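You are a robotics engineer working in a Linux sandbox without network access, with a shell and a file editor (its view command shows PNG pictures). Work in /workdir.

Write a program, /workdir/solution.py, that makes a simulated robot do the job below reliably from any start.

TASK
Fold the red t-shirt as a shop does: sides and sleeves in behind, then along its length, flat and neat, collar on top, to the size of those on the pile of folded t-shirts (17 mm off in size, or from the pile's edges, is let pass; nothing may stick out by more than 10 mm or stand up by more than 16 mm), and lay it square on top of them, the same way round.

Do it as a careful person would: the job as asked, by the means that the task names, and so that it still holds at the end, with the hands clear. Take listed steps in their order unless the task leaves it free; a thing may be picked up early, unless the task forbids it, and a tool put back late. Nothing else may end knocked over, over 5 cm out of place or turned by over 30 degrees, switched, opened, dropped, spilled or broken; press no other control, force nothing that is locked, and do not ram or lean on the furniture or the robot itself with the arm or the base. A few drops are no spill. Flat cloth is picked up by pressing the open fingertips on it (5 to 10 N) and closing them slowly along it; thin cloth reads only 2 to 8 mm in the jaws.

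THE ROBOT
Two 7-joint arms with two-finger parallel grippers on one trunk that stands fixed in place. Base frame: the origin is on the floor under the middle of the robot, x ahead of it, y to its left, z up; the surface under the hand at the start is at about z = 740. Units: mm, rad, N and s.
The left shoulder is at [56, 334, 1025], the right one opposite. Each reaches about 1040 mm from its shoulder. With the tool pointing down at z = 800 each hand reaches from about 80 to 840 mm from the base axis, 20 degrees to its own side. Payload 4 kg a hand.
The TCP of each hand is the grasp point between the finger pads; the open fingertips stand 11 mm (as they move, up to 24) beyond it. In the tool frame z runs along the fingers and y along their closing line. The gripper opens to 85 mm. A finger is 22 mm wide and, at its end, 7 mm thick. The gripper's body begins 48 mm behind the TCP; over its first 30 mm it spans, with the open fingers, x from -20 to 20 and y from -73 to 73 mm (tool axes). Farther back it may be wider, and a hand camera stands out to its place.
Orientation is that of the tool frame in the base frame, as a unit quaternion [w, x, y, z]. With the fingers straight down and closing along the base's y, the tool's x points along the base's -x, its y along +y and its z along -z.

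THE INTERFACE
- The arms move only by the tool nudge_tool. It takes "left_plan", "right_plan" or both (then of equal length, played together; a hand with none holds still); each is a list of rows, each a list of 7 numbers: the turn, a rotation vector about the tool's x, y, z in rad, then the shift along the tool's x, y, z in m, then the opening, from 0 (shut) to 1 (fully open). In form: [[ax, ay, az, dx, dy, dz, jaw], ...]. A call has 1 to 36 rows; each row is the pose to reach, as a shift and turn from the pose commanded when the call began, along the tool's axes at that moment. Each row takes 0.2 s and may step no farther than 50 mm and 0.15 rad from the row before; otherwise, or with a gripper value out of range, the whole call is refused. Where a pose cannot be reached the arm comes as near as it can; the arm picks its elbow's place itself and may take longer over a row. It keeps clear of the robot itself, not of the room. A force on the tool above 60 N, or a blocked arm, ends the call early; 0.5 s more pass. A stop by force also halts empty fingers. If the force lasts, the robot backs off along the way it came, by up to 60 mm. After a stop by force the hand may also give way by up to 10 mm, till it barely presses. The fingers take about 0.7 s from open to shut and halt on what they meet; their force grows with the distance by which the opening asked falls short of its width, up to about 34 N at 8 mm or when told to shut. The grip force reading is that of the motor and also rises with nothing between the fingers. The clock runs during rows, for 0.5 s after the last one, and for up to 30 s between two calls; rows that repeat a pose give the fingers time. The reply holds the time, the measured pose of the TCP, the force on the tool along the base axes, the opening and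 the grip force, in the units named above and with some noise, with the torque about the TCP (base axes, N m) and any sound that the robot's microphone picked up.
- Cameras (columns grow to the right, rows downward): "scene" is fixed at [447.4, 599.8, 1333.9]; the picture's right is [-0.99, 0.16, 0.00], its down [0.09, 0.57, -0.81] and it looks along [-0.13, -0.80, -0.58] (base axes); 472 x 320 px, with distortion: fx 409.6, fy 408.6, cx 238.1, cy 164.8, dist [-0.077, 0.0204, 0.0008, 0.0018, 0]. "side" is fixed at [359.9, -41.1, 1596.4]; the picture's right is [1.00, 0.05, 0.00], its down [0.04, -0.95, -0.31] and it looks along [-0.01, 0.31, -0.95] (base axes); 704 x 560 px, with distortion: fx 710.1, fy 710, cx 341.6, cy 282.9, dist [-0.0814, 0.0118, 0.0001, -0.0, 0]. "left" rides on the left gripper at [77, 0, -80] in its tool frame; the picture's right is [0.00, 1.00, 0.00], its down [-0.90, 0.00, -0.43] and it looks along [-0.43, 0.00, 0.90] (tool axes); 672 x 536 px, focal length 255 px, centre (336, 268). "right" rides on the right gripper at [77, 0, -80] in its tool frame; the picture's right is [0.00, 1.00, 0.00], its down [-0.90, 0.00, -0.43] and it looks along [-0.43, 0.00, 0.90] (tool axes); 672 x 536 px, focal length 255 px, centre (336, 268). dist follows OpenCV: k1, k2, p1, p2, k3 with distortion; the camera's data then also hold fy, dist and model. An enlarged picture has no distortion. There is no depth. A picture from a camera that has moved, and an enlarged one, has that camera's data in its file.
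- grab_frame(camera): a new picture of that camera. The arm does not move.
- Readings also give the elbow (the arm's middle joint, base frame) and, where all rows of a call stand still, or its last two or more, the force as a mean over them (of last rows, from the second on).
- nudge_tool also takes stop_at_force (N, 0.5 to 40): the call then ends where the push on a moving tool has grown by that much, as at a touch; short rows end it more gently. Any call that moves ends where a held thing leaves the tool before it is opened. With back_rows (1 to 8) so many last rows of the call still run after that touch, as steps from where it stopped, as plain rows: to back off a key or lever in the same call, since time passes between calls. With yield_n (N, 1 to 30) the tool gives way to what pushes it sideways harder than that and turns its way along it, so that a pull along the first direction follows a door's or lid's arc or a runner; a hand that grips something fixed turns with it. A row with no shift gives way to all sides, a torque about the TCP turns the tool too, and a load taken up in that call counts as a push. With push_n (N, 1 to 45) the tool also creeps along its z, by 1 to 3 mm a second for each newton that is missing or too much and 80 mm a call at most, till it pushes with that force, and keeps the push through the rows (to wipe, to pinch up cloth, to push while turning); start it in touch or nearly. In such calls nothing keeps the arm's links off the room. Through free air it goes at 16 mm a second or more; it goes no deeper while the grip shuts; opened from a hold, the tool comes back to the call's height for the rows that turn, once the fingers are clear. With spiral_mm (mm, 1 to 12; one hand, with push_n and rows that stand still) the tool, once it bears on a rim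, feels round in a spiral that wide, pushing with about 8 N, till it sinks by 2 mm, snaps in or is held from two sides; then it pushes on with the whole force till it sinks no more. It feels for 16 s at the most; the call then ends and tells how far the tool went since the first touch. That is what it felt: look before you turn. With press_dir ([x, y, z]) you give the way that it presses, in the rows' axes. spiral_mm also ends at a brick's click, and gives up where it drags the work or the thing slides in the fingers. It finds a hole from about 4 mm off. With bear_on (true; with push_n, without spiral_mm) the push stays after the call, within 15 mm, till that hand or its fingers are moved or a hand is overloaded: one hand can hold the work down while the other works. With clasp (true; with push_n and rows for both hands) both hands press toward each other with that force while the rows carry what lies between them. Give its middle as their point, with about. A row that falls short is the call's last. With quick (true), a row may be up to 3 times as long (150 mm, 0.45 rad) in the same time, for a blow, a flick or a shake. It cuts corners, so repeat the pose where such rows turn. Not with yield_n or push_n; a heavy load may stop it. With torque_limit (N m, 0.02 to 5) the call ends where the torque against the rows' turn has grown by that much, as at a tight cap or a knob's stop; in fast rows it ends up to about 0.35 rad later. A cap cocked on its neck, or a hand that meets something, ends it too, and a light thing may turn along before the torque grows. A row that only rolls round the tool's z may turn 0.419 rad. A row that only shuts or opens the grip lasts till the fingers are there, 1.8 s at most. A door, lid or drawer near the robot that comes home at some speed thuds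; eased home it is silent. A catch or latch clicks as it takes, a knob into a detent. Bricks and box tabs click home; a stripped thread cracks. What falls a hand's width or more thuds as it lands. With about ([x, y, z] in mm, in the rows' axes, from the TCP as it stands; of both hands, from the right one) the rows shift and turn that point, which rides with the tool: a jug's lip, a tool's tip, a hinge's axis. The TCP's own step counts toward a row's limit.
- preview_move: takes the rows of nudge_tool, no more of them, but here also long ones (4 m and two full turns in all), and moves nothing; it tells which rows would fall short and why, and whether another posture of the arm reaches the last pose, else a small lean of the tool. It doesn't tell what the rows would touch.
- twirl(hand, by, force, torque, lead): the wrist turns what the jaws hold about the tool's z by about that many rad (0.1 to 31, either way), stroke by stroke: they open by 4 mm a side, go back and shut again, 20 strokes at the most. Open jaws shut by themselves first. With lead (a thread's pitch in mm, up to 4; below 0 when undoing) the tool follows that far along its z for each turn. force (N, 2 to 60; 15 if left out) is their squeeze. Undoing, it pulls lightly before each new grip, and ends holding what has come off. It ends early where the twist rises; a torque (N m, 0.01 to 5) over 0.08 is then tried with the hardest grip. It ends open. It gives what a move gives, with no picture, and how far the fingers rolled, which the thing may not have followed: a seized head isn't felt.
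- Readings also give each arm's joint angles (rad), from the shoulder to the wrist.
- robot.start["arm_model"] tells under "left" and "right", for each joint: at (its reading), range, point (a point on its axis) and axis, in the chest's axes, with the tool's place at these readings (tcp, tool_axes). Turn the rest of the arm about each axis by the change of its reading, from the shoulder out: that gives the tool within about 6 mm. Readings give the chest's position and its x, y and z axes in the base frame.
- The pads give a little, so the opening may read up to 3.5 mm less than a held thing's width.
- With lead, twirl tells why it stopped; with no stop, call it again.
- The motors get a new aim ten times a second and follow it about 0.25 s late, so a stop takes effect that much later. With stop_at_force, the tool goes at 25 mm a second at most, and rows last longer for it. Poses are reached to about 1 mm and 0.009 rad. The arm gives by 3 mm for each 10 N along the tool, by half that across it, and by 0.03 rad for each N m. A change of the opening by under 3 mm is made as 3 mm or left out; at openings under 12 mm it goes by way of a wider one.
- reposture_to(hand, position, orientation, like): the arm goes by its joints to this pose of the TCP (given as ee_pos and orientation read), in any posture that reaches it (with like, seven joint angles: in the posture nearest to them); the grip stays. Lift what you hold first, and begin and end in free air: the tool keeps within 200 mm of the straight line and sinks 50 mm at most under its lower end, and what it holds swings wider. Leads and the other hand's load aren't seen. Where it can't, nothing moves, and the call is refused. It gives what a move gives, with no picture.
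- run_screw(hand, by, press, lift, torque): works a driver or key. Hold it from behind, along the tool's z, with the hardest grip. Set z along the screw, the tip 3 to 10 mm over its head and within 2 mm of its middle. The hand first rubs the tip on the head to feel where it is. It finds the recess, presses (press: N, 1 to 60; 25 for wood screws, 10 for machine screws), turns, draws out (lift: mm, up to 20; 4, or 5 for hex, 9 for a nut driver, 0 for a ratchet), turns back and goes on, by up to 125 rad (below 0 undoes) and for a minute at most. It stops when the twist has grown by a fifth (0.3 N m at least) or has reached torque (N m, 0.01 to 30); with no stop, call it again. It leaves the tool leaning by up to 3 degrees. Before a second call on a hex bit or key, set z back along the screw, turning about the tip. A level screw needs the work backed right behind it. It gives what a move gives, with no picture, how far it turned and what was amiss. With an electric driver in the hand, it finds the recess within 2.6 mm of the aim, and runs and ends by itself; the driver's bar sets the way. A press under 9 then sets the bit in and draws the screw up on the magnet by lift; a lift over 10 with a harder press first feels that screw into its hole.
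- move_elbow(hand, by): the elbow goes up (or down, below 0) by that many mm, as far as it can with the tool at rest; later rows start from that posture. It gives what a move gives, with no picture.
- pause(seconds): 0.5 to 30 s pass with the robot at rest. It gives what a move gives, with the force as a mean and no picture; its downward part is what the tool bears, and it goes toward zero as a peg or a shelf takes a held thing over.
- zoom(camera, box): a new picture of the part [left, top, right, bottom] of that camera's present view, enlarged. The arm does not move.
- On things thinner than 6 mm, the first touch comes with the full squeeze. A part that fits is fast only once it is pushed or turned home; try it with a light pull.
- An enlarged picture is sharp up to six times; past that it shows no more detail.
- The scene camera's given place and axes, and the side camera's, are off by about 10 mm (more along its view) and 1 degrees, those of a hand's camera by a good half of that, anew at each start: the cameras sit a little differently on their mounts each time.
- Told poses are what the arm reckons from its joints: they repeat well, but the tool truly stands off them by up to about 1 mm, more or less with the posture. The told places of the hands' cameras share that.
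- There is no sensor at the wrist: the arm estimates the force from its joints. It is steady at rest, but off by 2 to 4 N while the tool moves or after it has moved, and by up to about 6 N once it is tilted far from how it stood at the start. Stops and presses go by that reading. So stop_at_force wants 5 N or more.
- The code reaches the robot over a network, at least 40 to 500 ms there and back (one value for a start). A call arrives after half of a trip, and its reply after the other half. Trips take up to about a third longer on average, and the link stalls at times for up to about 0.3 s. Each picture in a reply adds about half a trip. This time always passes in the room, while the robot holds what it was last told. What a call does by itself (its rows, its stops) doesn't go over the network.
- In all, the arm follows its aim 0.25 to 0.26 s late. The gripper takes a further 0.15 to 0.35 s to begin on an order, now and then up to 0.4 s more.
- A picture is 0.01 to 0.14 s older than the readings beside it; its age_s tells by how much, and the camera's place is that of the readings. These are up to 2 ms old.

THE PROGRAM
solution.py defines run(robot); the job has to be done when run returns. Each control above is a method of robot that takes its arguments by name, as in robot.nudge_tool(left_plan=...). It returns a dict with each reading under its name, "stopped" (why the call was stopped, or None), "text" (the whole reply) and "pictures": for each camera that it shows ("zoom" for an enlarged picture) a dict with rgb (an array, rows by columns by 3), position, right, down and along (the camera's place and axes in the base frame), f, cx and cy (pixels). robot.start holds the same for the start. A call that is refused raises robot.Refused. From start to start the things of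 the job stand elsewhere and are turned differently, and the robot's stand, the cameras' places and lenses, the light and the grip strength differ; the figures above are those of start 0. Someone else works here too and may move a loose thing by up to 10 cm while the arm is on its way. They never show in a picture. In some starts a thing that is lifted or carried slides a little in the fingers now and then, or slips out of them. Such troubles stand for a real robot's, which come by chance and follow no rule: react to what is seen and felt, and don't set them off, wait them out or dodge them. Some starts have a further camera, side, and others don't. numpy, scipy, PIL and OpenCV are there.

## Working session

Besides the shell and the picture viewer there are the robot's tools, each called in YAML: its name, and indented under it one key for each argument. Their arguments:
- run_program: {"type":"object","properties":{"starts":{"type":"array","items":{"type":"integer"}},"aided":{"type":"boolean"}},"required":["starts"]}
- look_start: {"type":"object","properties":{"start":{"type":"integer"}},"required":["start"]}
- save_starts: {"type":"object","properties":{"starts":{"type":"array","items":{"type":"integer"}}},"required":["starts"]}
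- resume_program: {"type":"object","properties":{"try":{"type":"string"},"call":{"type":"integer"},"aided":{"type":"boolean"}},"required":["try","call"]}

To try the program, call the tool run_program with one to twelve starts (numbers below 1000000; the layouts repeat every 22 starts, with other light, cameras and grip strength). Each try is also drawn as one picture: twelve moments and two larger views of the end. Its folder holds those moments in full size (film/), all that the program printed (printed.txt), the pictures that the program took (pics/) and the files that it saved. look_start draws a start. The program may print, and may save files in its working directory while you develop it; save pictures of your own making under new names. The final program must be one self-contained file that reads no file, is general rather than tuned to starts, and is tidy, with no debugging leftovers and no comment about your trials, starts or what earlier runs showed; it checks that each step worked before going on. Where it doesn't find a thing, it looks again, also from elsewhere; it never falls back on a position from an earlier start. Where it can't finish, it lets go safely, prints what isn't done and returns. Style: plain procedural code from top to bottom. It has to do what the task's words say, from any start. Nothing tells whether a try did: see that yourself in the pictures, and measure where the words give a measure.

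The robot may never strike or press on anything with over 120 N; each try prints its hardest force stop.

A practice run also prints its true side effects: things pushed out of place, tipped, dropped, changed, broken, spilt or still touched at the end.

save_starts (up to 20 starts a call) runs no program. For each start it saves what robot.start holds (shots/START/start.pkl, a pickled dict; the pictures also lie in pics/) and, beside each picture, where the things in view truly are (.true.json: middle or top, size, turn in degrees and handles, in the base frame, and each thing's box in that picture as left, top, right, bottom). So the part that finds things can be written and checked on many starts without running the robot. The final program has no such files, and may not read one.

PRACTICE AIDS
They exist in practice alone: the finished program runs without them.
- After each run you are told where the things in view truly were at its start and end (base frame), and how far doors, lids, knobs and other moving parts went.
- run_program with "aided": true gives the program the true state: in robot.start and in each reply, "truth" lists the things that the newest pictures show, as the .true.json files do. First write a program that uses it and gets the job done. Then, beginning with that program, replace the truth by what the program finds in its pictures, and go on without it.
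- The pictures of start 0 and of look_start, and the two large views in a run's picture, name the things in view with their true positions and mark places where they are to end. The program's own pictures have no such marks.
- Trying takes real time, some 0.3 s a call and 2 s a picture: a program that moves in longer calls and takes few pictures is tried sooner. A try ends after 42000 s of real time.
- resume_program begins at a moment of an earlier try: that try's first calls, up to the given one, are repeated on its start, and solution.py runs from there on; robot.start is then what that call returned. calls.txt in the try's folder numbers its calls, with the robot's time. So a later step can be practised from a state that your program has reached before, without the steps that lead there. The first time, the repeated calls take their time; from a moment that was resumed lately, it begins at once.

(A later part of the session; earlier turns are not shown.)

```bash
cd /workdir && cat src/a_*.py src/b_*.py
```

```text
"""Spread the red t-shirt out, fold it as a shop does and lay it on the pile."""
import re
from contextlib import suppress
from types import SimpleNamespace

import cv2
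import numpy as np
from scipy.optimize import least_squares
from scipy.spatial import cKDTree
from scipy.spatial.transform import Rotation

TABLE_Z = 740.0
HANDS = ("left", "right")
SIDE = {"left": 1, "right": -1}
SHOULDER = {hand: np.array([58.0, 332.0 * SIDE[hand], 1025.0]) for hand in HANDS}
UPPER_ARM, FOREARM = 421.0, 314.0
WRIST_TO_TIP, TCP_TO_TIP, FINGER = 334.0, 24.0, 7.0
WRIST_ROLL = 165.0
# Outermost points of a hand, in its tool frame from the fingertips.
HAND_HULL = np.array([[100, 25, -100], [100, -25, -100], [-85, 25, -100], [-85, -25, -100],
                      [0, 68, -65], [0, -68, -65], [0, 0, -340.0]])

# The pile's top, the mean height of its rounded face, and how much wider than it is a shirt looks.
PILE_HEIGHT, PILE_FACE, ROUNDING = 42.0, 35.0, 3.0
# The flat shirt as (distance down from the neck, distance across from its middle).
SHIRT_LENGTH, BODY_HALF = 433.0, 157.0
HALF_SHIRT = np.array([[14, 0], [11, 28], [0, 52], [12, 60], [36, 125], [100, 249], [186, 199],
                       [174, BODY_HALF], [SHIRT_LENGTH, BODY_HALF]])
FLAT_SHIRT = np.vstack([HALF_SHIRT * [1, -1], HALF_SHIRT[:0:-1]])
SLEEVE_LEVEL, SHOULDER_HOLD = 125.0, 108.0
LAY_ANGLE = -85.0
# How the hands take the hanging packet down onto the pile: (ahead of its middle, over its top, their slant).
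DESCENT = ((140, 262, 9), (140, 232, 9), (47, 145, 12), (-42, 45, 21), (-87, 14, 27))
ATTEMPTS = 5
UP = FINGERS = (0, 0, 1)
UPRIGHT = ((0, 0), (0, 0))
# Cloth that the bend of a fold and the pinch take up.
FOLD_ALLOWANCE, LENGTH_ALLOWANCE = 16.0, 12.0
# How much wider the folded shirt gets while it hangs, and how much narrower its hidden half is made.
SPREAD, TAPER = 15.0, 4.0

# A way point is [x, y, height of the fingertips over the table, yaw, lean x, lean y, jaw].
XY, HEIGHT, YAW, LEAN, JAW = slice(0, 2), 2, 3, slice(4, 6), 6

world = SimpleNamespace()


class Setback(Exception):
    """A step did not work; the hands let go and the shirt is looked at afresh."""


# ---------------------------------------------------------------- geometry

def unit(vector):
    return np.asarray(vector, float) / max(np.linalg.norm(vector), 1e-9)


def heading(vector):
    return np.degrees(np.arctan2(vector[1], vector[0]))


def toward(degrees):
    return np.array([np.cos(np.radians(degrees)), np.sin(np.radians(degrees))])


def nearest_turn(degrees, wanted, period):
    return degrees + period * np.round((wanted - degrees) / period)


# ---------------------------------------------------------------- moving the arms

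def waypoint(xy, height, yaw=0.0, lean=(0, 0), jaw=0.0):
    return np.array([xy[0], xy[1], height, yaw, lean[0], lean[1], jaw], float)


def changed(point, up=0.0, shift=(0, 0), jaw=None):
    return waypoint(point[XY] + shift, point[HEIGHT] + up, point[YAW], point[LEAN],
                    point[JAW] if jaw is None else jaw)


def parted(hand, point):
    """A way point with the wrist swung to its own side, the more the higher, clear of the other arm."""
    lean = point[LEAN] - (0, SIDE[hand] * min(point[HEIGHT] / 7, 20))
    return waypoint(point[XY], point[HEIGHT], point[YAW], lean, point[JAW])


def tool_rotation(yaw, lean):
    """Fingers down with the camera toward yaw, then swung by |lean| degrees toward lean."""
    swing = Rotation.from_rotvec(np.radians([lean[1], -lean[0], 0]))
    return swing * Rotation.from_euler("xz", [180, yaw], degrees=True)


def measured_pose(hand):
    w, x, y, z = world.reading[hand + "_orientation"]
    return np.array(world.reading[hand + "_ee_pos"], float), Rotation.from_quat([x, y, z, w])


def attitude(rotation, yaw_near):
    """A tool rotation as its yaw and lean."""
    along = rotation.apply(FINGERS)
    lean = np.degrees(np.arccos(min(1.0, -along[2]))) * unit(along[:2])
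    yaw = heading((tool_rotation(0, lean) * tool_rotation(0, (0, 0))).inv().apply(rotation.apply([1, 0, 0])))
    return nearest_turn(yaw, yaw_near, 360), lean


def measured_waypoint(hand, yaw_near, jaw):
    position, rotation = measured_pose(hand)
    tip = position + rotation.apply([0, 0, TCP_TO_TIP])
    return waypoint(tip, tip[2] - TABLE_Z, *attitude(rotation, yaw_near), jaw)


def forearm_to(wrist):
    """The forearm's direction, with the elbow up, to a wrist's place as seen from the shoulder."""
    distance, out = np.linalg.norm(wrist), unit(wrist)
    bend = np.arccos((distance ** 2 + FOREARM ** 2 - UPPER_ARM ** 2) / (2 * distance * FOREARM))
    return out * np.cos(bend) - unit(UP - out * out[2]) * np.sin(bend)


def reachable(hand, tip, along):
    """Whether the arm brings the fingertips there, pointing that way, with the wrist bent down."""
    wrist = tip - WRIST_TO_TIP * along - SHOULDER[hand]
    if not 285 < np.linalg.norm(wrist) < 720 or np.hypot(*wrist[:2]) < 215:
        return False
    forearm, hinge = forearm_to(wrist), unit(np.cross(UP, wrist))
    return np.cross(forearm, along) @ hinge > 0.17 and forearm @ along > np.cos(np.radians(105))


def tool_pose(hand, point):
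    """TCP pose of a way point, changed only as reach, the wall and the last joint's range demand."""
    tip = np.array([*point[XY], TABLE_Z + point[HEIGHT]])
    out = unit(point[XY] - SHOULDER[hand][:2])
    for extra in sorted(range(-50, 86), key=abs):
        rotation = tool_rotation(point[YAW], point[LEAN] + extra * out)
        along = rotation.apply(FINGERS)
        if reachable(hand, tip, along) and tip[0] + rotation.apply(HAND_HULL)[:, 0].max() < world.far - 15:
            forearm = rotation.inv().apply(forearm_to(tip - WRIST_TO_TIP * along - SHOULDER[hand]))
            roll = nearest_turn(heading(forearm), point[YAW] - heading(out), 360)
            ease = Rotation.from_euler("z", roll - np.clip(roll, -WRIST_ROLL, WRIST_ROLL), degrees=True)
            return tip - TCP_TO_TIP * along, rotation * ease
    raise Setback(f"the {hand} hand can't reach {tip.round()}")


def rows_along(paths, steps):
    """Cut the hands' paths into equally many rows of (position, rotation, jaw)."""
    rows = {hand: [] for hand in paths}
    for leg, step in enumerate(steps):
        count, excess = 0, 2.0
        while excess > 1:
            count = max(count + 1, int(count * excess))
            if count > 90:
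                raise Setback("no smooth way there")
            cut = {}
            for hand, path in paths.items():
                points = np.linspace(path[leg - 1] if leg else world.at[hand], path[leg], count + 1)
                cut[hand] = [(*tool_pose(hand, point), point[JAW]) for point in points]
            excess = max(max(np.linalg.norm(b[0] - a[0]) / step, (a[1].inv() * b[1]).magnitude() / 0.13)
                         for poses in cut.values() for a, b in zip(poses, poses[1:]))
        for hand in paths:
            rows[hand] += cut[hand][1:]
    return rows


def plans_from_here(rows):
    """Rows as nudge_tool takes them, led in from where the hands truly are."""
    plans = {}
    for hand, poses in rows.items():
        position, rotation = measured_pose(hand)
        back = rotation.inv()
        plans[hand] = np.array([[*(back * r).as_rotvec(), *back.apply(p - position) / 1000, jaw]
                                for p, r, jaw in poses])
    lead = int(max(max(np.linalg.norm(plan[0, :3]) / 0.148, np.linalg.norm(plan[0, 3:6]) / 0.049)
                   for plan in plans.values()))
    shares = np.ones((lead, 7))
    shares[:, :6] = np.arange(1, lead + 1)[:, None] / (lead + 1)
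    return {hand + "_plan": np.vstack([shares * plan[0], plan])[:36].tolist() for hand, plan in plans.items()}, lead


def move(paths, step=45):
    """Take one hand or both along way points; step is mm a row, one number or one for each leg."""
    paths = {hand: np.atleast_2d(path) for hand, path in paths.items()}
    steps = np.broadcast_to(step, max(map(len, paths.values())))
    rows = rows_along(paths, steps)
    hitches = 0
    while any(rows.values()):
        plans, lead = plans_from_here(rows)
        world.reading = world.robot.nudge_tool(**plans)
        stopped = world.reading["stopped"]
        short = re.search(r"out of reach.*?row (\d+)", world.reading["text"])
        hitches += bool(short)
        if stopped or hitches > 2:
            for hand, path in paths.items():
                jaw = world.reading[hand + "_gripper_width"] / 85
                world.at[hand] = measured_waypoint(hand, (world.at[hand][YAW] + path[-1][YAW]) / 2,
                                                   min(jaw, 1.0) if jaw > 0.2 else 0.0)
            raise Setback(stopped or "an arm fell short")
        if short:
            raise_elbows()
        done = max(0, (int(short[1]) - 1 if short else 36) - lead)
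        rows = {hand: poses[done:] for hand, poses in rows.items()}
    for hand, path in paths.items():
        world.at[hand] = path[-1].copy()


def raise_elbows():
    for hand in HANDS:
        try:
            world.reading = world.robot.move_elbow(hand=hand, by=200)
        except world.robot.Refused:
            continue


def posture_for(hand, point):
    """Joint angles for a way point, with the elbow up and the rolling joints mid-range."""
    position, rotation = tool_pose(hand, point)
    along = rotation.apply(FINGERS)
    wrist = position - (WRIST_TO_TIP - TCP_TO_TIP) * along - SHOULDER[hand]
    distance, bearing = np.linalg.norm(wrist), np.radians(heading(wrist))
    elbow = np.arccos((distance ** 2 - UPPER_ARM ** 2 - FOREARM ** 2) / (2 * UPPER_ARM * FOREARM))
    shoulder = (np.arccos(wrist[2] / distance)
                - np.arccos((distance ** 2 + UPPER_ARM ** 2 - FOREARM ** 2) / (2 * distance * UPPER_ARM)))
    return np.array([-SIDE[hand] * bearing, shoulder, 0, elbow, 0, np.arccos(along[2]) - shoulder - elbow,
                     SIDE[hand] * (bearing - np.radians(point[YAW]))])


def pose_of(hand, joints):
    """The TCP's pose at these joint angles."""
    model = world.robot.start["arm_model"][hand]
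    position, rotation = np.array(model["tcp"]), Rotation.from_matrix(np.transpose(model["tool_axes"]))
    for joint in reversed(range(7)):
        turn = Rotation.from_rotvec(np.multiply(model["axis"][joint], joints[joint] - model["at"][joint]))
        position, rotation = model["point"][joint] + turn.apply(position - model["point"][joint]), turn * rotation
    return position + world.robot.start["chest position"], rotation


def take_posture(hand, joints, like):
    """Go to the pose of these joint angles, in the posture nearest to `like`."""
    position, rotation = pose_of(hand, joints)
    world.reading = world.robot.reposture_to(hand=hand, position=position.tolist(), like=like.tolist(),
                                             orientation=np.roll(rotation.as_quat(), 1).tolist())
    world.at[hand] = measured_waypoint(hand, 0, world.at[hand][JAW])


def untwist(hand):
    """Park an arm in its working posture; in stages where the tool would swing too wide at one go."""
    goal = posture_for(hand, parked(hand))
    try:
        take_posture(hand, goal, goal)
    except world.robot.Refused:
        world.log("staged", hand, world.reading[hand + "_joint angles"])
        take_posture(hand, goal, np.array(world.reading[hand + "_joint angles"]))
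        for joints in np.linspace(world.reading[hand + "_joint angles"], goal, 5)[1:]:
            take_posture(hand, joints, joints)


def is_twisted(hand):
    joints = world.reading[hand + "_joint angles"]
    return abs(joints[2]) + abs(joints[4]) > 1.0 or joints[5] < 0


def risen(hand):
    """The way point over a hand's present one at which it is clear of all that lies on the table."""
    point = world.at[hand]
    return point if point[HEIGHT] >= 130 else parted(hand, changed(point, 130 - point[HEIGHT]))


def parked(hand):
    return waypoint((400, 380 * SIDE[hand]), 260, jaw=world.at[hand][JAW])


# ---------------------------------------------------------------- pictures

def camera_pose(picture, correction):
    """Place and axes (as columns) of the right hand's camera, put right by a turn and a shift."""
    axes = np.array([picture["right"], picture["down"], picture["along"]], float).T
    return picture["position"] + axes @ correction[3:], axes @ Rotation.from_rotvec(correction[:3]).as_matrix()


def pixels_of(picture, points):
    place, axes = camera_pose(picture, world.correction)
    seen = (points - place) @ axes
    return picture["f"] * seen[..., :2] / np.maximum(seen[..., 2:], 1) + [picture["cx"], picture["cy"]]


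def top_view(picture, middle, half, height):
    """The picture laid on a level plane, 1 mm a pixel: pixel (column, row) lies at corner + (x, y)."""
    corner = np.round(np.subtract(middle, half))
    size = np.broadcast_to(2 * np.asarray(half), 2)
    x, y = np.meshgrid(corner[0] + np.arange(size[0]), corner[1] + np.arange(size[1]))
    pixels = pixels_of(picture, np.dstack([x, y, np.full(x.shape, TABLE_Z + height)]))
    return cv2.remap(picture["rgb"], (pixels - 0.5).astype(np.float32), None, cv2.INTER_LINEAR), corner


def balanced(image):
    """Colours as multiples of the grey table's."""
    colours = image[::4, ::4].reshape(-1, 3).astype(np.float32)
    greys = colours[(colours.min(1) > 35) & (colours.max(1) < 1.55 * colours.min(1))]
    table = np.median(greys, axis=0) if len(greys) else np.float32(128)
    return cv2.GaussianBlur(image.astype(np.float32), (0, 0), 1.0) / table


def largest_patch(mask):
    """The largest patch of a mask, with its holes filled, and its outline, anticlockwise."""
    mask = cv2.morphologyEx(mask.astype(np.uint8), cv2.MORPH_OPEN, np.ones((3, 3), np.uint8))
    outline = max(cv2.findContours(mask, cv2.RETR_EXTERNAL, cv2.CHAIN_APPROX_NONE)[0],
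                  key=cv2.contourArea, default=None)
    if outline is None or cv2.contourArea(outline) < 4000:
        return None, None
    patch = cv2.drawContours(np.zeros_like(mask), [outline], 0, 1, -1)
    return patch, outline[::int(np.sign(cv2.contourArea(outline, True))), 0].astype(float)


def is_teal(red, green, blue):
    return (green > 1.35 * red + 0.02) & (blue > 1.25 * red) & (green > 0.9 * blue)


def pile_in(picture, middle, half):
    """The shape of the teal shirt on top of the pile, or None."""
    image, corner = top_view(picture, middle, half, PILE_HEIGHT - 15)
    _, outline = largest_patch(is_teal(*cv2.split(balanced(image))))
    return None if outline is None else folded_shape(outline + corner - ROUNDING * inward_normals(outline, 8))


def relief(pictures, middle, half, base):
    """Heights over a base from two views, 1 mm a pixel and 0 where the views don't agree."""
    heights, likeness = np.arange(0, 60, 2.0), []
    for height in heights:
        weaves = []
        for picture in pictures:
            image, corner = top_view(picture, middle, half, base + height)
            shade = np.log(image[..., 0].astype(np.float32) + 8)
            weave = cv2.GaussianBlur(shade, (0, 0), 0.7) - cv2.GaussianBlur(shade, (0, 0), 3)
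            weaves.append(weave / np.sqrt(cv2.GaussianBlur(weave ** 2, (0, 0), 4) + 1e-6))
        likeness.append(cv2.GaussianBlur(weaves[0] * weaves[1], (0, 0), 6))
    sure = np.max(likeness, axis=0) - np.median(likeness, axis=0) > 0.4
    return cv2.medianBlur((heights[np.argmax(likeness, axis=0)] * sure).astype(np.uint8), 9), corner


def camera_correction(pictures, middle):
    """The camera's error on its mount: what makes the rays to like spots in all pictures meet."""
    sift = cv2.SIFT_create(nfeatures=2500, contrastThreshold=0.004)
    spots = []
    for picture in pictures:
        image, corner = top_view(picture, middle, 220, 30)
        seen = cv2.erode((image.max(2) > 0).astype(np.uint8), np.ones((15, 15), np.uint8))
        keys, looks = sift.detectAndCompute(image.max(2), seen)
        xy = corner + [key.pt for key in keys]
        place, axes = camera_pose(picture, world.correction)
        spots.append((xy, looks, (np.c_[xy, np.full(len(xy), TABLE_Z + 30)] - place) @ axes))
    pairs = []
    for a in range(len(pictures)):
        for b in range(a):
            matches = cv2.BFMatcher().knnMatch(spots[a][1], spots[b][1], k=2)
            i, j = np.array([(m.queryIdx, m.trainIdx) for m, rival in matches
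                             if m.distance < 0.8 * rival.distance], int).reshape(-1, 2).T
            close = np.linalg.norm(spots[a][0][i] - spots[b][0][j], axis=1) < 45
            pairs.append((a, b, spots[a][2][i[close]], spots[b][2][j[close]]))
    usual = np.array([0.01, 0.01, 0.01, 5, 5, 5])

    def meetings(share):
        """By how much each pair of rays misses, and how high the pairs meet on the whole."""
        cameras = [camera_pose(picture, share * usual) for picture in pictures]
        gaps, heights = [], []
        for a, b, rays_a, rays_b in pairs:
            rays_a, rays_b, apart = rays_a @ cameras[a][1].T, rays_b @ cameras[b][1].T, cameras[b][0] - cameras[a][0]
            normal = np.cross(rays_a, rays_b)
            size = np.linalg.norm(normal, axis=1)
            gaps.extend(normal @ apart / size)
            heights.extend(cameras[a][0][2] + rays_a[:, 2] * np.sum(np.cross(apart, rays_b) * normal, 1) / size ** 2)
        return np.array(gaps), np.median(heights) - TABLE_Z

    def costs(share, scale):
        gaps, height = meetings(share)
        return np.r_[share, height - PILE_FACE, scale * np.sign(gaps) * np.sqrt(np.log1p((gaps / scale) ** 2))]

    if sum(len(rays) for *_, rays in pairs) < 60:
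        return None
    share = np.zeros(6)
    for scale in (4, 0.7):
        share = least_squares(costs, share, args=(scale,)).x
    gaps = abs(meetings(share)[0])
    world.dbg = ([len(p[2]) for p in pairs], np.median(gaps), *(share * usual)[3:])
    return share * usual if np.median(gaps) < 1.2 else None
```

```bash
cd /workdir && cat src/c_*.py src/d_*.py
```

```text
def table_edges(picture, pile_y):
    """The table's near, far and left edge: the first long straight changes of colour."""
    image, corner = top_view(picture, (600, pile_y + 650), 500, 0)
    shade = np.log(balanced(image) + 0.1)

    def first_edge(band, start, way):
        change = abs(np.median(band[:, 12:] - band[:, :-12], axis=0)).max(1)[start - 6::way]
        reach = np.argmax(np.append(change[:-1], 1) > 0.08)
        return start + way * (reach + np.argmax(change[reach:reach + 30]))

    near, far = (first_edge(shade[80:560], 480, way) for way in (-1, 1))
    left = first_edge(shade[:, near + 120:far - 40].swapaxes(0, 1), 300, 1)
    return corner[0] + near, corner[0] + far, corner[1] + left


def red_shirt(picture, middle, half, height):
    """What a picture shows of the red shirt: outline, print, and dark lines 5 to 24 mm inside the outline."""
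    image, corner = top_view(picture, middle, half, height)
    red, green, blue = cv2.split(balanced(image))
    on_table = corner[1] + np.arange(len(image))[:, None] < world.left + 90
    cloth = (red > 1.5 * green + 0.02) & (red > 1.5 * blue) & (green < 1.6 * blue + 0.03) & on_table
    pink = (red > 1.12 * green) & (green > 0.85) & (red > 1.15) & (blue > 0.85 * green) & on_table
    pink = cv2.morphologyEx(pink.astype(np.uint8), cv2.MORPH_OPEN, np.ones((7, 7), np.uint8)) > 0
    patch, outline = largest_patch(cloth | pink)
    if patch is None:
        return None
    seams = cv2.morphologyEx(np.log(red + 0.05), cv2.MORPH_BLACKHAT, np.ones((13, 13), np.uint8)) * (cloth & ~pink)
    outline = evenly(outline, 2)
    rim = outline[:, None] + np.arange(5, 25)[:, None] * inward_normals(outline, 6)[:, None]
    teal = cv2.erode(is_teal(red, green, blue).astype(np.uint8), np.ones((17, 17), np.uint8))
    return SimpleNamespace(outline=outline + corner, area=float(patch.sum()), printed=float((pink * patch).sum()),
                           rim=cv2.remap(seams, rim.astype(np.float32), None, cv2.INTER_LINEAR),
                           image=image, seams=seams, corner=corner,
                           pile_showing=(teal * cv2.dilate(patch, np.ones((41, 41), np.uint8))).sum() > 100)


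# ---------------------------------------------------------------- outlines

def evenly(loop, spacing):
    """Points at even steps round a closed line."""
    loop = np.vstack([loop, loop[:1]])
    length = np.append(0, np.cumsum(np.linalg.norm(np.diff(loop, axis=0), axis=1)))
    marks = np.arange(0, length[-1], spacing)
    return np.c_[np.interp(marks, length, loop[:, 0]), np.interp(marks, length, loop[:, 1])]


def inward_normals(loop, span):
    along = np.roll(loop, -span, 0) - np.roll(loop, span, 0)
    return along[:, ::-1] * [-1, 1] / np.maximum(np.linalg.norm(along, axis=1, keepdims=True), 1e-9)


def frame(degrees):
    """Rows: the direction and the one to the left of it."""
    return np.array([toward(degrees), toward(degrees + 90)])


def corners_of(shirt):
    """The outline's convex corners in order, each with the spot to pinch and the way in."""
    outline = shirt.outline
    before, after = outline - np.roll(outline, 14, 0), np.roll(outline, -14, 0) - outline
    turn = nearest_turn(heading(after.T) - heading(before.T), 0, 360)
    rivals = np.max([np.roll(turn, k) for k in range(-18, 19) if k], axis=0)
    inward = inward_normals(outline, 14)
    return [SimpleNamespace(index=i, turn=turn[i], tip=outline[i], inward=inward[i],
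                            spot=outline[i] + 17 * inward[i])
            for i in np.flatnonzero((turn > 35) & (turn >= rivals) & (turn != np.roll(turn, 1)))]


def stitched_share(shirt, first, last):
    """How much of the outline from one index to another has a hem's stitching beside it."""
    count = len(shirt.outline)
    run = np.arange(first, first + (last - first) % count) % count
    strip = cv2.blur(shirt.rim[run], (1, 13))
    return float(np.mean(strip[:, 3:-3].max(1) - strip.min(1) > 0.065))


def stitched_edge(shirt, corners, shortest, longest):
    """The two corners with the plainest straight, stitched edge of such a length between them, or None."""
    best, best_share = None, 0.55
    for a in corners:
        for b in corners:
            if not shortest < np.linalg.norm(b.tip - a.tip) < longest or min(a.turn, b.turn) < 50:
                continue
            edge = np.roll(shirt.outline, -a.index, 0)[:(b.index - a.index) % len(shirt.outline)]
            if abs((edge - a.tip) @ toward(heading(b.tip - a.tip) + 90)).max() < 0.09 * longest:
                share = stitched_share(shirt, a.index, b.index)
                if share > best_share:
                    best, best_share = (a, b), share
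    return best


def fit_pattern(outline, pattern, angles):
    """Origin and angle at which most of a pattern's edge lies on the outline."""
    edge = evenly(pattern, 6)
    edge_normals, normals = inward_normals(edge, 1), inward_normals(outline, 4)
    best = (-1, None, None)
    for angle in angles:
        i, j = np.nonzero(edge_normals @ frame(angle) @ normals[::3].T > np.cos(np.radians(14)))
        cells = np.round((outline[::3][j] - edge[i] @ frame(angle)) / 8).astype(int) + 200
        voted = np.unique(np.c_[i, cells] @ [160000, 400, 1]) % 160000
        votes = cv2.GaussianBlur(np.bincount(voted, minlength=160000).reshape(400, 400).astype(np.float32), (3, 3), 0)
        if votes.max() > best[0]:
            best = (votes.max(), 8.0 * (np.array(divmod(votes.argmax(), 400)) - 200), angle)
    _, origin, angle = best
    tree = cKDTree(np.c_[outline, 20 * normals])
    for _ in range(12):
        arms = edge @ frame(angle)
        gap, nearest = tree.query(np.c_[origin + arms, 20 * edge_normals @ frame(angle)])
        normal, weight = normals[nearest], 1 / (1 + (gap / 8) ** 2)
        slopes = np.c_[normal, np.radians(arms[:, 0] * normal[:, 1] - arms[:, 1] * normal[:, 0])]
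        miss = np.sum((outline[nearest] - origin - arms) * normal, axis=1)
        change = np.linalg.lstsq(slopes * weight[:, None], miss * weight, rcond=None)[0]
        origin, angle = origin + change[:2], angle + change[2]
    return origin, nearest_turn(angle, -90, 360)


def reach_at(local, axis, sign, at, band=8):
    """How far an outline reaches along +-axis where its other coordinate is about `at`."""
    return np.max(sign * local[abs(local[:, 1 - axis] - at) < band, axis], initial=-1000)


def folded_shape(outline, collar_near=None):
    """Middle, collar direction and size of a folded shirt; the fold's end is the straight one."""
    (x, y), sides, angle = cv2.minAreaRect(outline.astype(np.float32))

    def unevenness(way):
        local = (outline - (x, y)) @ frame(way).T
        return np.ptp([reach_at(local, 0, 1, at, 3) + reach_at(local, 0, 1, -at, 3) for at in range(0, 76, 5)])

    if collar_near is None:
        collar_near = max(angle + 90 * (sides[1] > sides[0]) + np.array([0, 180]), key=unevenness)
    angle = nearest_turn(angle, collar_near, 90)
    local = (outline - (x, y)) @ frame(angle).T
    marks = np.arange(-80, 71, 10)
    spine = [(reach_at(local, 1, 1, at) - reach_at(local, 1, -1, at)) / 2 for at in marks]
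    angle = nearest_turn(angle + np.degrees(np.polyfit(marks, spine, 1)[0]), 0, 360)
    local = outline @ frame(angle).T
    middle = (local.min(0) + local.max(0)) / 2
    return SimpleNamespace(middle=middle @ frame(angle), angle=angle, axes=frame(angle),
                           size=np.ptp(local, axis=0), local=local - middle, outline=outline)


# ---------------------------------------------------------------- looking

def viewpoint(camera_xy, camera_height, yaw, tilt):
    """The right hand's way point that brings its camera to a place."""
    lean = tilt * toward(yaw)
    tip = np.array([*camera_xy, camera_height]) - tool_rotation(yaw, lean).apply([77, 0, -104])
    return waypoint(tip, tip[2], yaw, lean, 1.0)


def close_up(middle, half, height):
    """An enlarged picture of a level square from where the right hand is."""
    position, rotation = measured_pose("right")
    right, down, along = rotation.apply([[0, 1, 0], [-0.902, 0, -0.4315], [-0.4315, 0, 0.902]])
    camera = dict(world.robot.start["pictures"]["right"], position=position + rotation.apply([77, 0, -80]),
                  right=right, down=down, along=along)
    square = np.array([[middle[0] + a * half, middle[1] + b * half, TABLE_Z + height]
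                       for a in (-1, 1) for b in (-1, 1)])
    pixels = np.clip(pixels_of(camera, square), 0, camera["rgb"].shape[1::-1]).astype(int)
    world.reading = {**world.reading, **world.robot.zoom(camera="right", box=np.r_[pixels.min(0), pixels.max(0)].tolist())}
    return world.reading["pictures"]["zoom"]


def look_down(middle, half, height=0.0):
    """Bring the right hand's camera over a square, the left hand aside unless it holds, and take it."""
    camera_height = np.clip(height + 2 * half, 360, 560)
    camera_xy = np.minimum(middle, (540 + (560 - camera_height) / 2, -20 + (560 - camera_height) / 2))
    view = viewpoint(camera_xy, camera_height, 0, 10 + 0.6 * heading((camera_height, middle[0] - camera_xy[0])))
    goals = {"right": view} if holds("left") else {"left": parked("left"), "right": view}
    with suppress(Setback):
        move({hand: [risen(hand), goal + (risen(hand) - goal) * (0.3 if hand == "left" else 0.7), goal]
              for hand, goal in goals.items()})
    for hand, goal in goals.items():
        if is_twisted(hand) and world.at[hand][HEIGHT] > 120:
            untwist(hand)
        if abs(world.at[hand] - goal).max() > 10:
            move({hand: [risen(hand), goal]})
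    return close_up(middle, half, height)


def search_places(middle):
    """Where to look for a thing: where it should be, twice, then all along the table."""
    return [middle, middle] + [np.array([540, y]) for y in (-150, -550, 200)]


def find(outline_in, middle, half, height, name):
    """Look until a thing is seen whole, and give what outline_in(picture, middle, half) made of it."""
    for place in search_places(middle):
        for _ in range(3):
            thing = outline_in(look_down(place, half, height), place, half)
            if thing is None:
                break
            if abs(thing.outline - place).max() < half - 4:
                return thing
            place, half = (thing.outline.min(0) + thing.outline.max(0)) / 2, min(half + 50, 340)
        half = 340
    raise Setback(f"{name} can't be found")


def find_shirt(middle, half=320, height=3.0):
    return find(lambda *view: red_shirt(*view, height), middle, half, height, "the red shirt")


def find_pile(middle):
    """Find the pile, and choose the place beside it where the shirt is folded."""
    world.pile = find(pile_in, middle, 170, PILE_HEIGHT, "the pile")
    clear_of_pile = world.pile.outline[:, 1].max() + 60 + SHIRT_LENGTH / 2
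    world.place = np.array([max(530, world.near + 235),
                            min(max(105, clear_of_pile), world.left - 35 - SHIRT_LENGTH / 2)])


def survey():
    """Take up the working posture, calibrate the hand camera, and find the table and the pile."""
    for hand in HANDS:
        untwist(hand)
    middle = find(pile_in, np.array([540, -400]), 340, PILE_HEIGHT, "the pile").middle
    for _ in range(3):
        pictures = []
        for offset, height, yaw, tilt in (((0, 0), 330, 0, 10), ((-20, 120), 350, -75, 15),
                                          ((-70, -70), 330, 60, 25), ((-130, 60), 300, 0, 35)):
            move({"right": viewpoint(middle + offset, height, yaw, tilt)})
            pictures.append(close_up(middle, 150, PILE_HEIGHT))
        correction = camera_correction(pictures, middle)
        if correction is not None:
            break
    else:
        raise Setback("the hand camera can't be calibrated")
    world.correction = correction
    move({"right": viewpoint((500, min(middle[1] + 400, 0)), 570, 0, 21)})
    overview = world.robot.grab_frame(camera="right")["pictures"]["right"]
    world.near, world.far, world.left = table_edges(overview, middle[1])
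    find_pile(middle)
```

```bash
cd /workdir && cat src/e_*.py
```

```text
# ---------------------------------------------------------------- handling cloth

def holds(hand):
    return world.at[hand][JAW] == 0 and world.reading[hand + "_gripper_width"] > 0.5


def both(pairs):
    """A list of {hand: way point} as {hand: list of way points}."""
    return {hand: [pair[hand] for pair in pairs] for hand in pairs[0]}


def pair_of(left_xy, right_xy):
    """Two spots as their middle, the direction from the right one to the left one, and their distance."""
    return ((left_xy + right_xy) / 2, nearest_turn(heading(left_xy - right_xy), 90, 360),
            np.linalg.norm(left_xy - right_xy))


def held_pair():
    return pair_of(world.at["left"][XY], world.at["right"][XY])


def slanted(hand, across, slant, grip_yaw):
    """The rotation of one hand of a pair whose fingers point (ahead, toward the other hand) by so many degrees."""
    return (Rotation.from_euler("ZYX", [across, SIDE[hand] * slant[1], -slant[0]], degrees=True)
            * tool_rotation(grip_yaw, (0, 0)))


def abreast(middle, height, across, span, slants=UPRIGHT):
    """Both hands `span` apart, the left one toward `across`, each turned as it took hold."""
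    return {hand: waypoint(middle + SIDE[hand] * span / 2 * toward(across), height,
                           *attitude(slanted(hand, across, slant, world.grip_yaw[hand]), across + world.grip_yaw[hand]))
            for hand, slant in zip(HANDS, slants)}


def pinch(spots, inward, gather=0.0, thickness=0.5):
    """Press the open fingertips on the cloth and shut them, going inward by `gather` meanwhile.

    A hand that catches less than `thickness` tries once more, with a wider bite."""
    move({hand: [parted(hand, changed(spot, 150)), changed(spot, 55)] for hand, spot in spots.items()})
    for least in (thickness, 0.5):
        paths = {}
        for hand, spot in spots.items():
            width_rise, closing_rise = abs(tool_pose(hand, spot)[1].as_matrix()[2, :2])
            low = changed(spot, 9 * width_rise + (3 + 25 * spot[JAW]) * closing_rise)
            paths[hand] = [changed(low, 14), low, low, changed(low, shift=gather * inward[hand]),
                           changed(low, shift=gather * inward[hand], jaw=0)]
        move(paths, [14, 7.5, 7.5, 7.5, 7.5])
        spots = {hand: changed(spot, -1, 8 * inward[hand], min(spot[JAW] + 0.2, 1))
                 for hand, spot in spots.items() if world.reading[hand + "_gripper_width"] <= least}
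        if not spots:
            return
        move({hand: [changed(world.at[hand], 12), changed(world.at[hand], 12, jaw=spot[JAW]), changed(spot, 40)]
              for hand, spot in spots.items()})
    raise Setback("the cloth wasn't caught")


def pinch_edge(left_xy, right_xy, inward, height=0.0, slants=UPRIGHT, **bite):
    """Pinch two spots on one edge, the jaws closing as squarely across it as leaves both fingertips down."""
    middle, across, span = pair_of(left_xy, right_xy)
    world.grip_yaw = {hand: nearest_turn(0, -30 * SIDE[hand] - (across + LAY_ANGLE + 90) / 2, 180) for hand in HANDS}
    spots = {hand: changed(spot, jaw=0.42) for hand, spot in abreast(middle, height, across, span, slants).items()}
    for hand, spot in spots.items():
        def closing_rise(turn):
            return abs(tool_pose(hand, waypoint(spot[XY], height, spot[YAW] + turn, spot[LEAN]))[1].as_matrix()[2, 1])

        turn = next(turn for turn in sorted(range(-90, 91, 3), key=abs) if closing_rise(turn) < 0.2)
        spot[YAW] += turn
        world.grip_yaw[hand] += turn
    pinch(spots, dict.fromkeys(HANDS, inward), **bite)


def pinch_sides(left_xy, right_xy, slants):
    """Pinch two opposite edges, the jaws closing along the line between the hands."""
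    middle, across, span = pair_of(left_xy, right_xy)
    world.grip_yaw = dict.fromkeys(HANDS, -90)
    spots = abreast(middle, 0, across, span, slants)
    pinch({hand: changed(spot, jaw=0.45) for hand, spot in spots.items()},
          {hand: -SIDE[hand] * toward(across) for hand in HANDS})


def carry(paths, step=45):
    move(paths, step)
    if not all(holds(hand) for hand in paths):
        raise Setback("the cloth slipped out")


def release(aways, jaw=0.3):
    """Open the jaws and draw each hand away in its direction, which lays the pinched edge down."""
    paths = {}
    for hand, away in aways.items():
        opened, away = changed(world.at[hand], jaw=jaw), unit(away)
        paths[hand] = [opened] + [changed(opened, way * away[2], way * away[:2]) for way in (12, 30, 70)]
    move(paths)


def stand_back(hands):
    """Open these hands and take them aside one by one; a hand that can't move yet is tried again."""
    for hand in 2 * list(hands):
        with suppress(Setback, world.robot.Refused):
            world.reading = world.robot.nudge_tool(**{hand + "_plan": [[0, 0, 0, 0, 0, 0, 0.5]]})
            world.at[hand][JAW] = 0.5
            move({hand: [risen(hand), parked(hand)]})


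def let_go():
    """Bring whatever still hangs from the hands down on the free part of the table, and stand back."""
    holding = [hand for hand in HANDS if holds(hand)]
    stand_back(hand for hand in HANDS if hand not in holding)
    if holding:
        shift = world.place - np.mean([world.at[hand][XY] for hand in holding], axis=0)
        over = {hand: changed(risen(hand), shift=shift) for hand in holding}
        with suppress(Setback, world.robot.Refused):
            move({hand: [point, changed(point, 60 - point[HEIGHT])] for hand, point in over.items()})
        stand_back(holding)


# ---------------------------------------------------------------- spreading the shirt out

def corner_spot(hand, corner):
    yaw = nearest_turn(heading(corner.inward) + 90, heading(corner.spot - SHOULDER[hand][:2]), 180)
    return waypoint(corner.spot, 0, yaw, jaw=0.4)


def depth_in_pile(xy):
    """How far inside the pile's outline a spot lies; below 0 outside it."""
    return cv2.pointPolygonTest(world.pile.outline.astype(np.float32), tuple(xy), True)


def on_free_table(xy):
    return (world.near + 10 < xy[0] < min(world.far - 45, 900) and xy[1] < world.left - 10
            and depth_in_pile(xy) < -45 and xy[1] > world.pile.middle[1] - 100)


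def free_corners(shirt):
    corners = [corner for corner in corners_of(shirt) if on_free_table(corner.spot)]
    if not corners:
        raise Setback("no corner of the shirt lies within reach")
    return corners


def fetch(shirt):
    """Bring the shirt from on or behind the pile back to the folding place, with the right hand."""
    normals = inward_normals(shirt.outline, 14)
    edges = [SimpleNamespace(spot=spot, inward=inward) for spot, inward in zip(shirt.outline + 35 * normals, normals)
             if on_free_table(spot) or depth_in_pile(spot) > 25]
    if not edges:
        raise Setback("the shirt lies out of reach")
    edge = min(edges, key=lambda edge: np.linalg.norm(edge.spot - world.place))
    spot = changed(corner_spot("right", edge), (PILE_HEIGHT + 1) * (depth_in_pile(edge.spot) > 0))
    pinch({"right": spot}, {"right": edge.inward})
    carry({"right": [changed(spot, 380, jaw=0), waypoint(world.place - (0, 100), 400), waypoint(world.place + (0, 100), 30)]})
    release({"right": UP}, 0.5)
    find_pile(world.pile.middle)


def make_room(_):
    """Slide the bare pile out of the folding place, back to where it was found."""
    slide_pile(world.pile.middle, world.pile_home - world.pile.middle)
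    find_pile(world.pile_home)


def lay_toward_robot():
    """Lift what both hands hold till it hangs free, and lay it down trailing behind them."""
    middle, across, span = held_pair()
    world.grip_yaw = {hand: world.at[hand][YAW] - across for hand in HANDS}
    end = np.array([max(world.near + 40, 320), min(world.place[1] + 30, world.left - 40 - span / 2)])
    start = np.array([min(world.far - 110, 810), end[1]])
    carry(both([abreast(middle, 150, across, span), abreast((middle + start) / 2, 400, (across + 90) / 2, span),
                abreast(start, 420, 90, span), abreast(start, 420, 90, span), abreast(start, 400, 90, span),
                abreast(end, 15, 90, span)]))
    release(dict.fromkeys(HANDS, UP), 0.45)
    world.last_held = [world.at[hand][XY] for hand in HANDS]


def draw_out(shirt):
    """Draw the shirt out by a cuff or another corner, take its farthest corner too, and lay it down spread."""
    corners = free_corners(shirt)
    cuff = stitched_edge(shirt, corners, 35, 115)
    first = max(cuff or corners, key=lambda corner: np.linalg.norm(corner.tip - shirt.outline.mean(0)) / 300 + max(
        stitched_share(shirt, corner.index - 30, corner.index - 4),
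        stitched_share(shirt, corner.index + 4, corner.index + 30)))
    end = np.array([world.place[0] - 30, min(world.place[1] + 230, world.left - 70)])
    start, spot = end - (0, 430), corner_spot("left", first)
    move({"right": changed(parked("right"), shift=(0, min(0, first.spot[1], start[1] + 100)))})
    pinch({"left": spot}, {"left": first.inward})
    carry({"left": [waypoint(shirt.outline.mean(0), 250, spot[YAW]), waypoint(start, 480), waypoint(start, 480),
                    waypoint(start, 440), waypoint(end, 25)]})
    corners = free_corners(find_shirt(end - (0, 240)))
    second = max(corners, key=lambda corner: np.linalg.norm(corner.tip - end) + 0.3 * corner.turn, default=None)
    if second is None or np.linalg.norm(second.spot - end) < 220:
        raise Setback("the shirt didn't draw out")
    pinch({"right": corner_spot("right", second)}, {"right": second.inward})
    lay_toward_robot()


def spread_by_tip(shirt):
    """Take the corner that hung lowest and the farther of those held last, and lay the shirt down anew."""
    corners = free_corners(shirt)
    tip = max(corners, key=lambda corner: corner.tip[0] + 0.5 * min(corner.turn, 90))
    held = max(world.last_held, key=lambda xy: np.linalg.norm(xy - tip.tip))
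    other = min(corners, key=lambda corner: np.linalg.norm(corner.tip - held))
    if np.linalg.norm(tip.spot - other.spot) < 220:
        raise Setback("no two corners lie far enough apart")
    taken = dict(zip(HANDS, sorted((tip, other), key=lambda corner: -corner.spot @ toward(80))))
    pinch({hand: corner_spot(hand, taken[hand]) for hand in HANDS}, {hand: taken[hand].inward for hand in HANDS})
    lay_toward_robot()


def lay_across(sign, hanging):
    """Lift what both hands hold till it hangs free, and lay it across the table, to the right if sign is 1."""
    middle, across, span = held_pair()
    way, final = sign * toward(LAY_ANGLE), LAY_ANGLE + 90
    end = world.place + (hanging - SHIRT_LENGTH / 2) * way
    start, turning = end - (hanging + 45) * way, np.array([500, 50])
    path = [abreast(middle + 40 * unit(turning - middle), 160, across, span)]
    path += [abreast(turning, hanging + 45, angle, span)
             for angle in np.linspace(across, final, 2 + int(abs(across - final) / 20))]
    path += [abreast(start, hanging + above, final, span + 6) for above in (40, 35, 30, 25, 20)]
    path = [{hand: parted(hand, point) for hand, point in pair.items()} for pair in path]
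    path += [abreast(end - short * way, height, final, span + 6, [(-trailing * sign, 0)] * 2)
             for short, height, trailing in ((28, 75, 10), (28, 45, 20), (28, 22, 20), (0, 8, 20))]
    carry(both(path))
    release(dict.fromkeys(HANDS, [*way, 2]), 0.35)


def hem_of(shirt):
    return stitched_edge(shirt, free_corners(shirt), 1.6 * BODY_HALF, 2.16 * BODY_HALF)


def lay_by_hem(shirt):
    """Hang the shirt up by the two corners of its hem, which opens the shoulders."""
    first, second = hem_of(shirt)
    along, inward = frame(heading(second.tip - first.tip))
    spots = [second.tip + 13 * inward - 15 * along, first.tip + 13 * inward + 15 * along]
    pinch_edge(*sorted(spots, key=lambda xy: -xy @ toward(65)), inward)
    lay_across(1, SHIRT_LENGTH - 18)


def lay_by_shoulders(shirt):
    """Hang the open shirt up by its shoulders, which smooths the body and lets the sleeves drop."""
    places = np.array([[12 - reach_at(shirt.local, 0, -1, out, 3), out] for out in (SHOULDER_HOLD, -SHOULDER_HOLD)])
    pinch_edge(*sorted(shirt.origin + places @ shirt.axes, key=lambda xy: -xy @ toward(65)), shirt.axes[0])
    lay_across(-1, SHIRT_LENGTH - places[:, 0].mean())


def turn_over(shirt):
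    """Hang the open shirt up by its hem and turn it round before laying it down."""
    spots = [shirt.origin + np.array([reach_at(shirt.local, 0, 1, 0.9 * out) - 20, out]) @ shirt.axes
             for out in (14 - BODY_HALF, BODY_HALF - 14)]
    spots.sort(key=lambda xy: -xy @ toward(130))
    pinch_sides(*spots, [(18 * SIDE[hand] * unit(spots[0] - spots[1])[0], 0) for hand in HANDS])
    lay_across(1, SHIRT_LENGTH - 18)


def flat_pose(shirt, angles=range(0, 360, 6)):
    """Fit the flat shirt's pattern; adds its origin, its axes and the outline in those axes."""
    shirt.origin, shirt.angle = fit_pattern(shirt.outline, FLAT_SHIRT, angles)
    shirt.axes = frame(shirt.angle)
    shirt.local = (shirt.outline - shirt.origin) @ shirt.axes.T
    return shirt


def edges_in_place(shirt):
    """Whether the shirt lies open, with its sleeves out, and flat: all its edges on the pattern's."""
    edge = evenly(FLAT_SHIRT, 6)
    gaps, (level, out) = cKDTree(shirt.local).query(edge)[0], edge.T
    shoulders, body = gaps[(level < 100) & (abs(out) < 130)], gaps[level > 215]
    lies_open = shoulders.max() < 30 and np.percentile(gaps[(level > 215) & (level < 340)], 80) < 22
    sleeves_out = min(reach_at(shirt.local, 1, sign, SLEEVE_LEVEL - 10, 20) for sign in (1, -1)) > BODY_HALF + 18
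    return lies_open, sleeves_out, shoulders.max() < 14 and body.max() < 22 and np.percentile(body, 85) < 13


def next_step(shirt, done):
    """What to do with the shirt after the steps done so far; None once it lies ready for folding."""
    middle = shirt.outline.mean(0)
    far_off = np.linalg.norm(middle - SHOULDER["left"][:2]) > 880
    if far_off or max(map(depth_in_pile, [middle, *shirt.outline[::5]])) > 30:
        return fetch
    if world.pile_home is not None and np.linalg.norm(world.pile.middle - world.pile_home) > 110:
        return make_room
    lies_open, sleeves_out, lies_flat = edges_in_place(shirt)
    if lies_open and shirt.printed > 1500:
        return turn_over
    off_place = np.linalg.norm(shirt.origin + SHIRT_LENGTH / 2 * shirt.axes[0] - world.place)
    if lies_flat and sleeves_out and abs(shirt.angle - LAY_ANGLE) < 15 and off_place < 50:
        return None
    fitting = {lay_by_shoulders: lies_open and done[-1] is not lay_by_shoulders,
               lay_by_hem: hem_of(shirt),
               spread_by_tip: done[-1] in (draw_out, spread_by_tip) and shirt.area > 70000}
    return next((step for step, fits in fitting.items() if fits and done[-2:] != [step, step]), draw_out)


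def spread_out():
    """Work on the shirt till it lies flat, face down and across the table."""
    done = [survey]
    for _ in range(14):
        try:
            shirt = flat_pose(find_shirt(world.place + (20, -30), 340))
            step = next_step(shirt, done)
            if step is None:
                return shirt
            done.append(step)
            step(shirt)
        except Setback as setback:
            print("Taking hold anew:", setback)
            done.append(let_go)
            let_go()
    raise Setback("the shirt doesn't come to lie flat")
```

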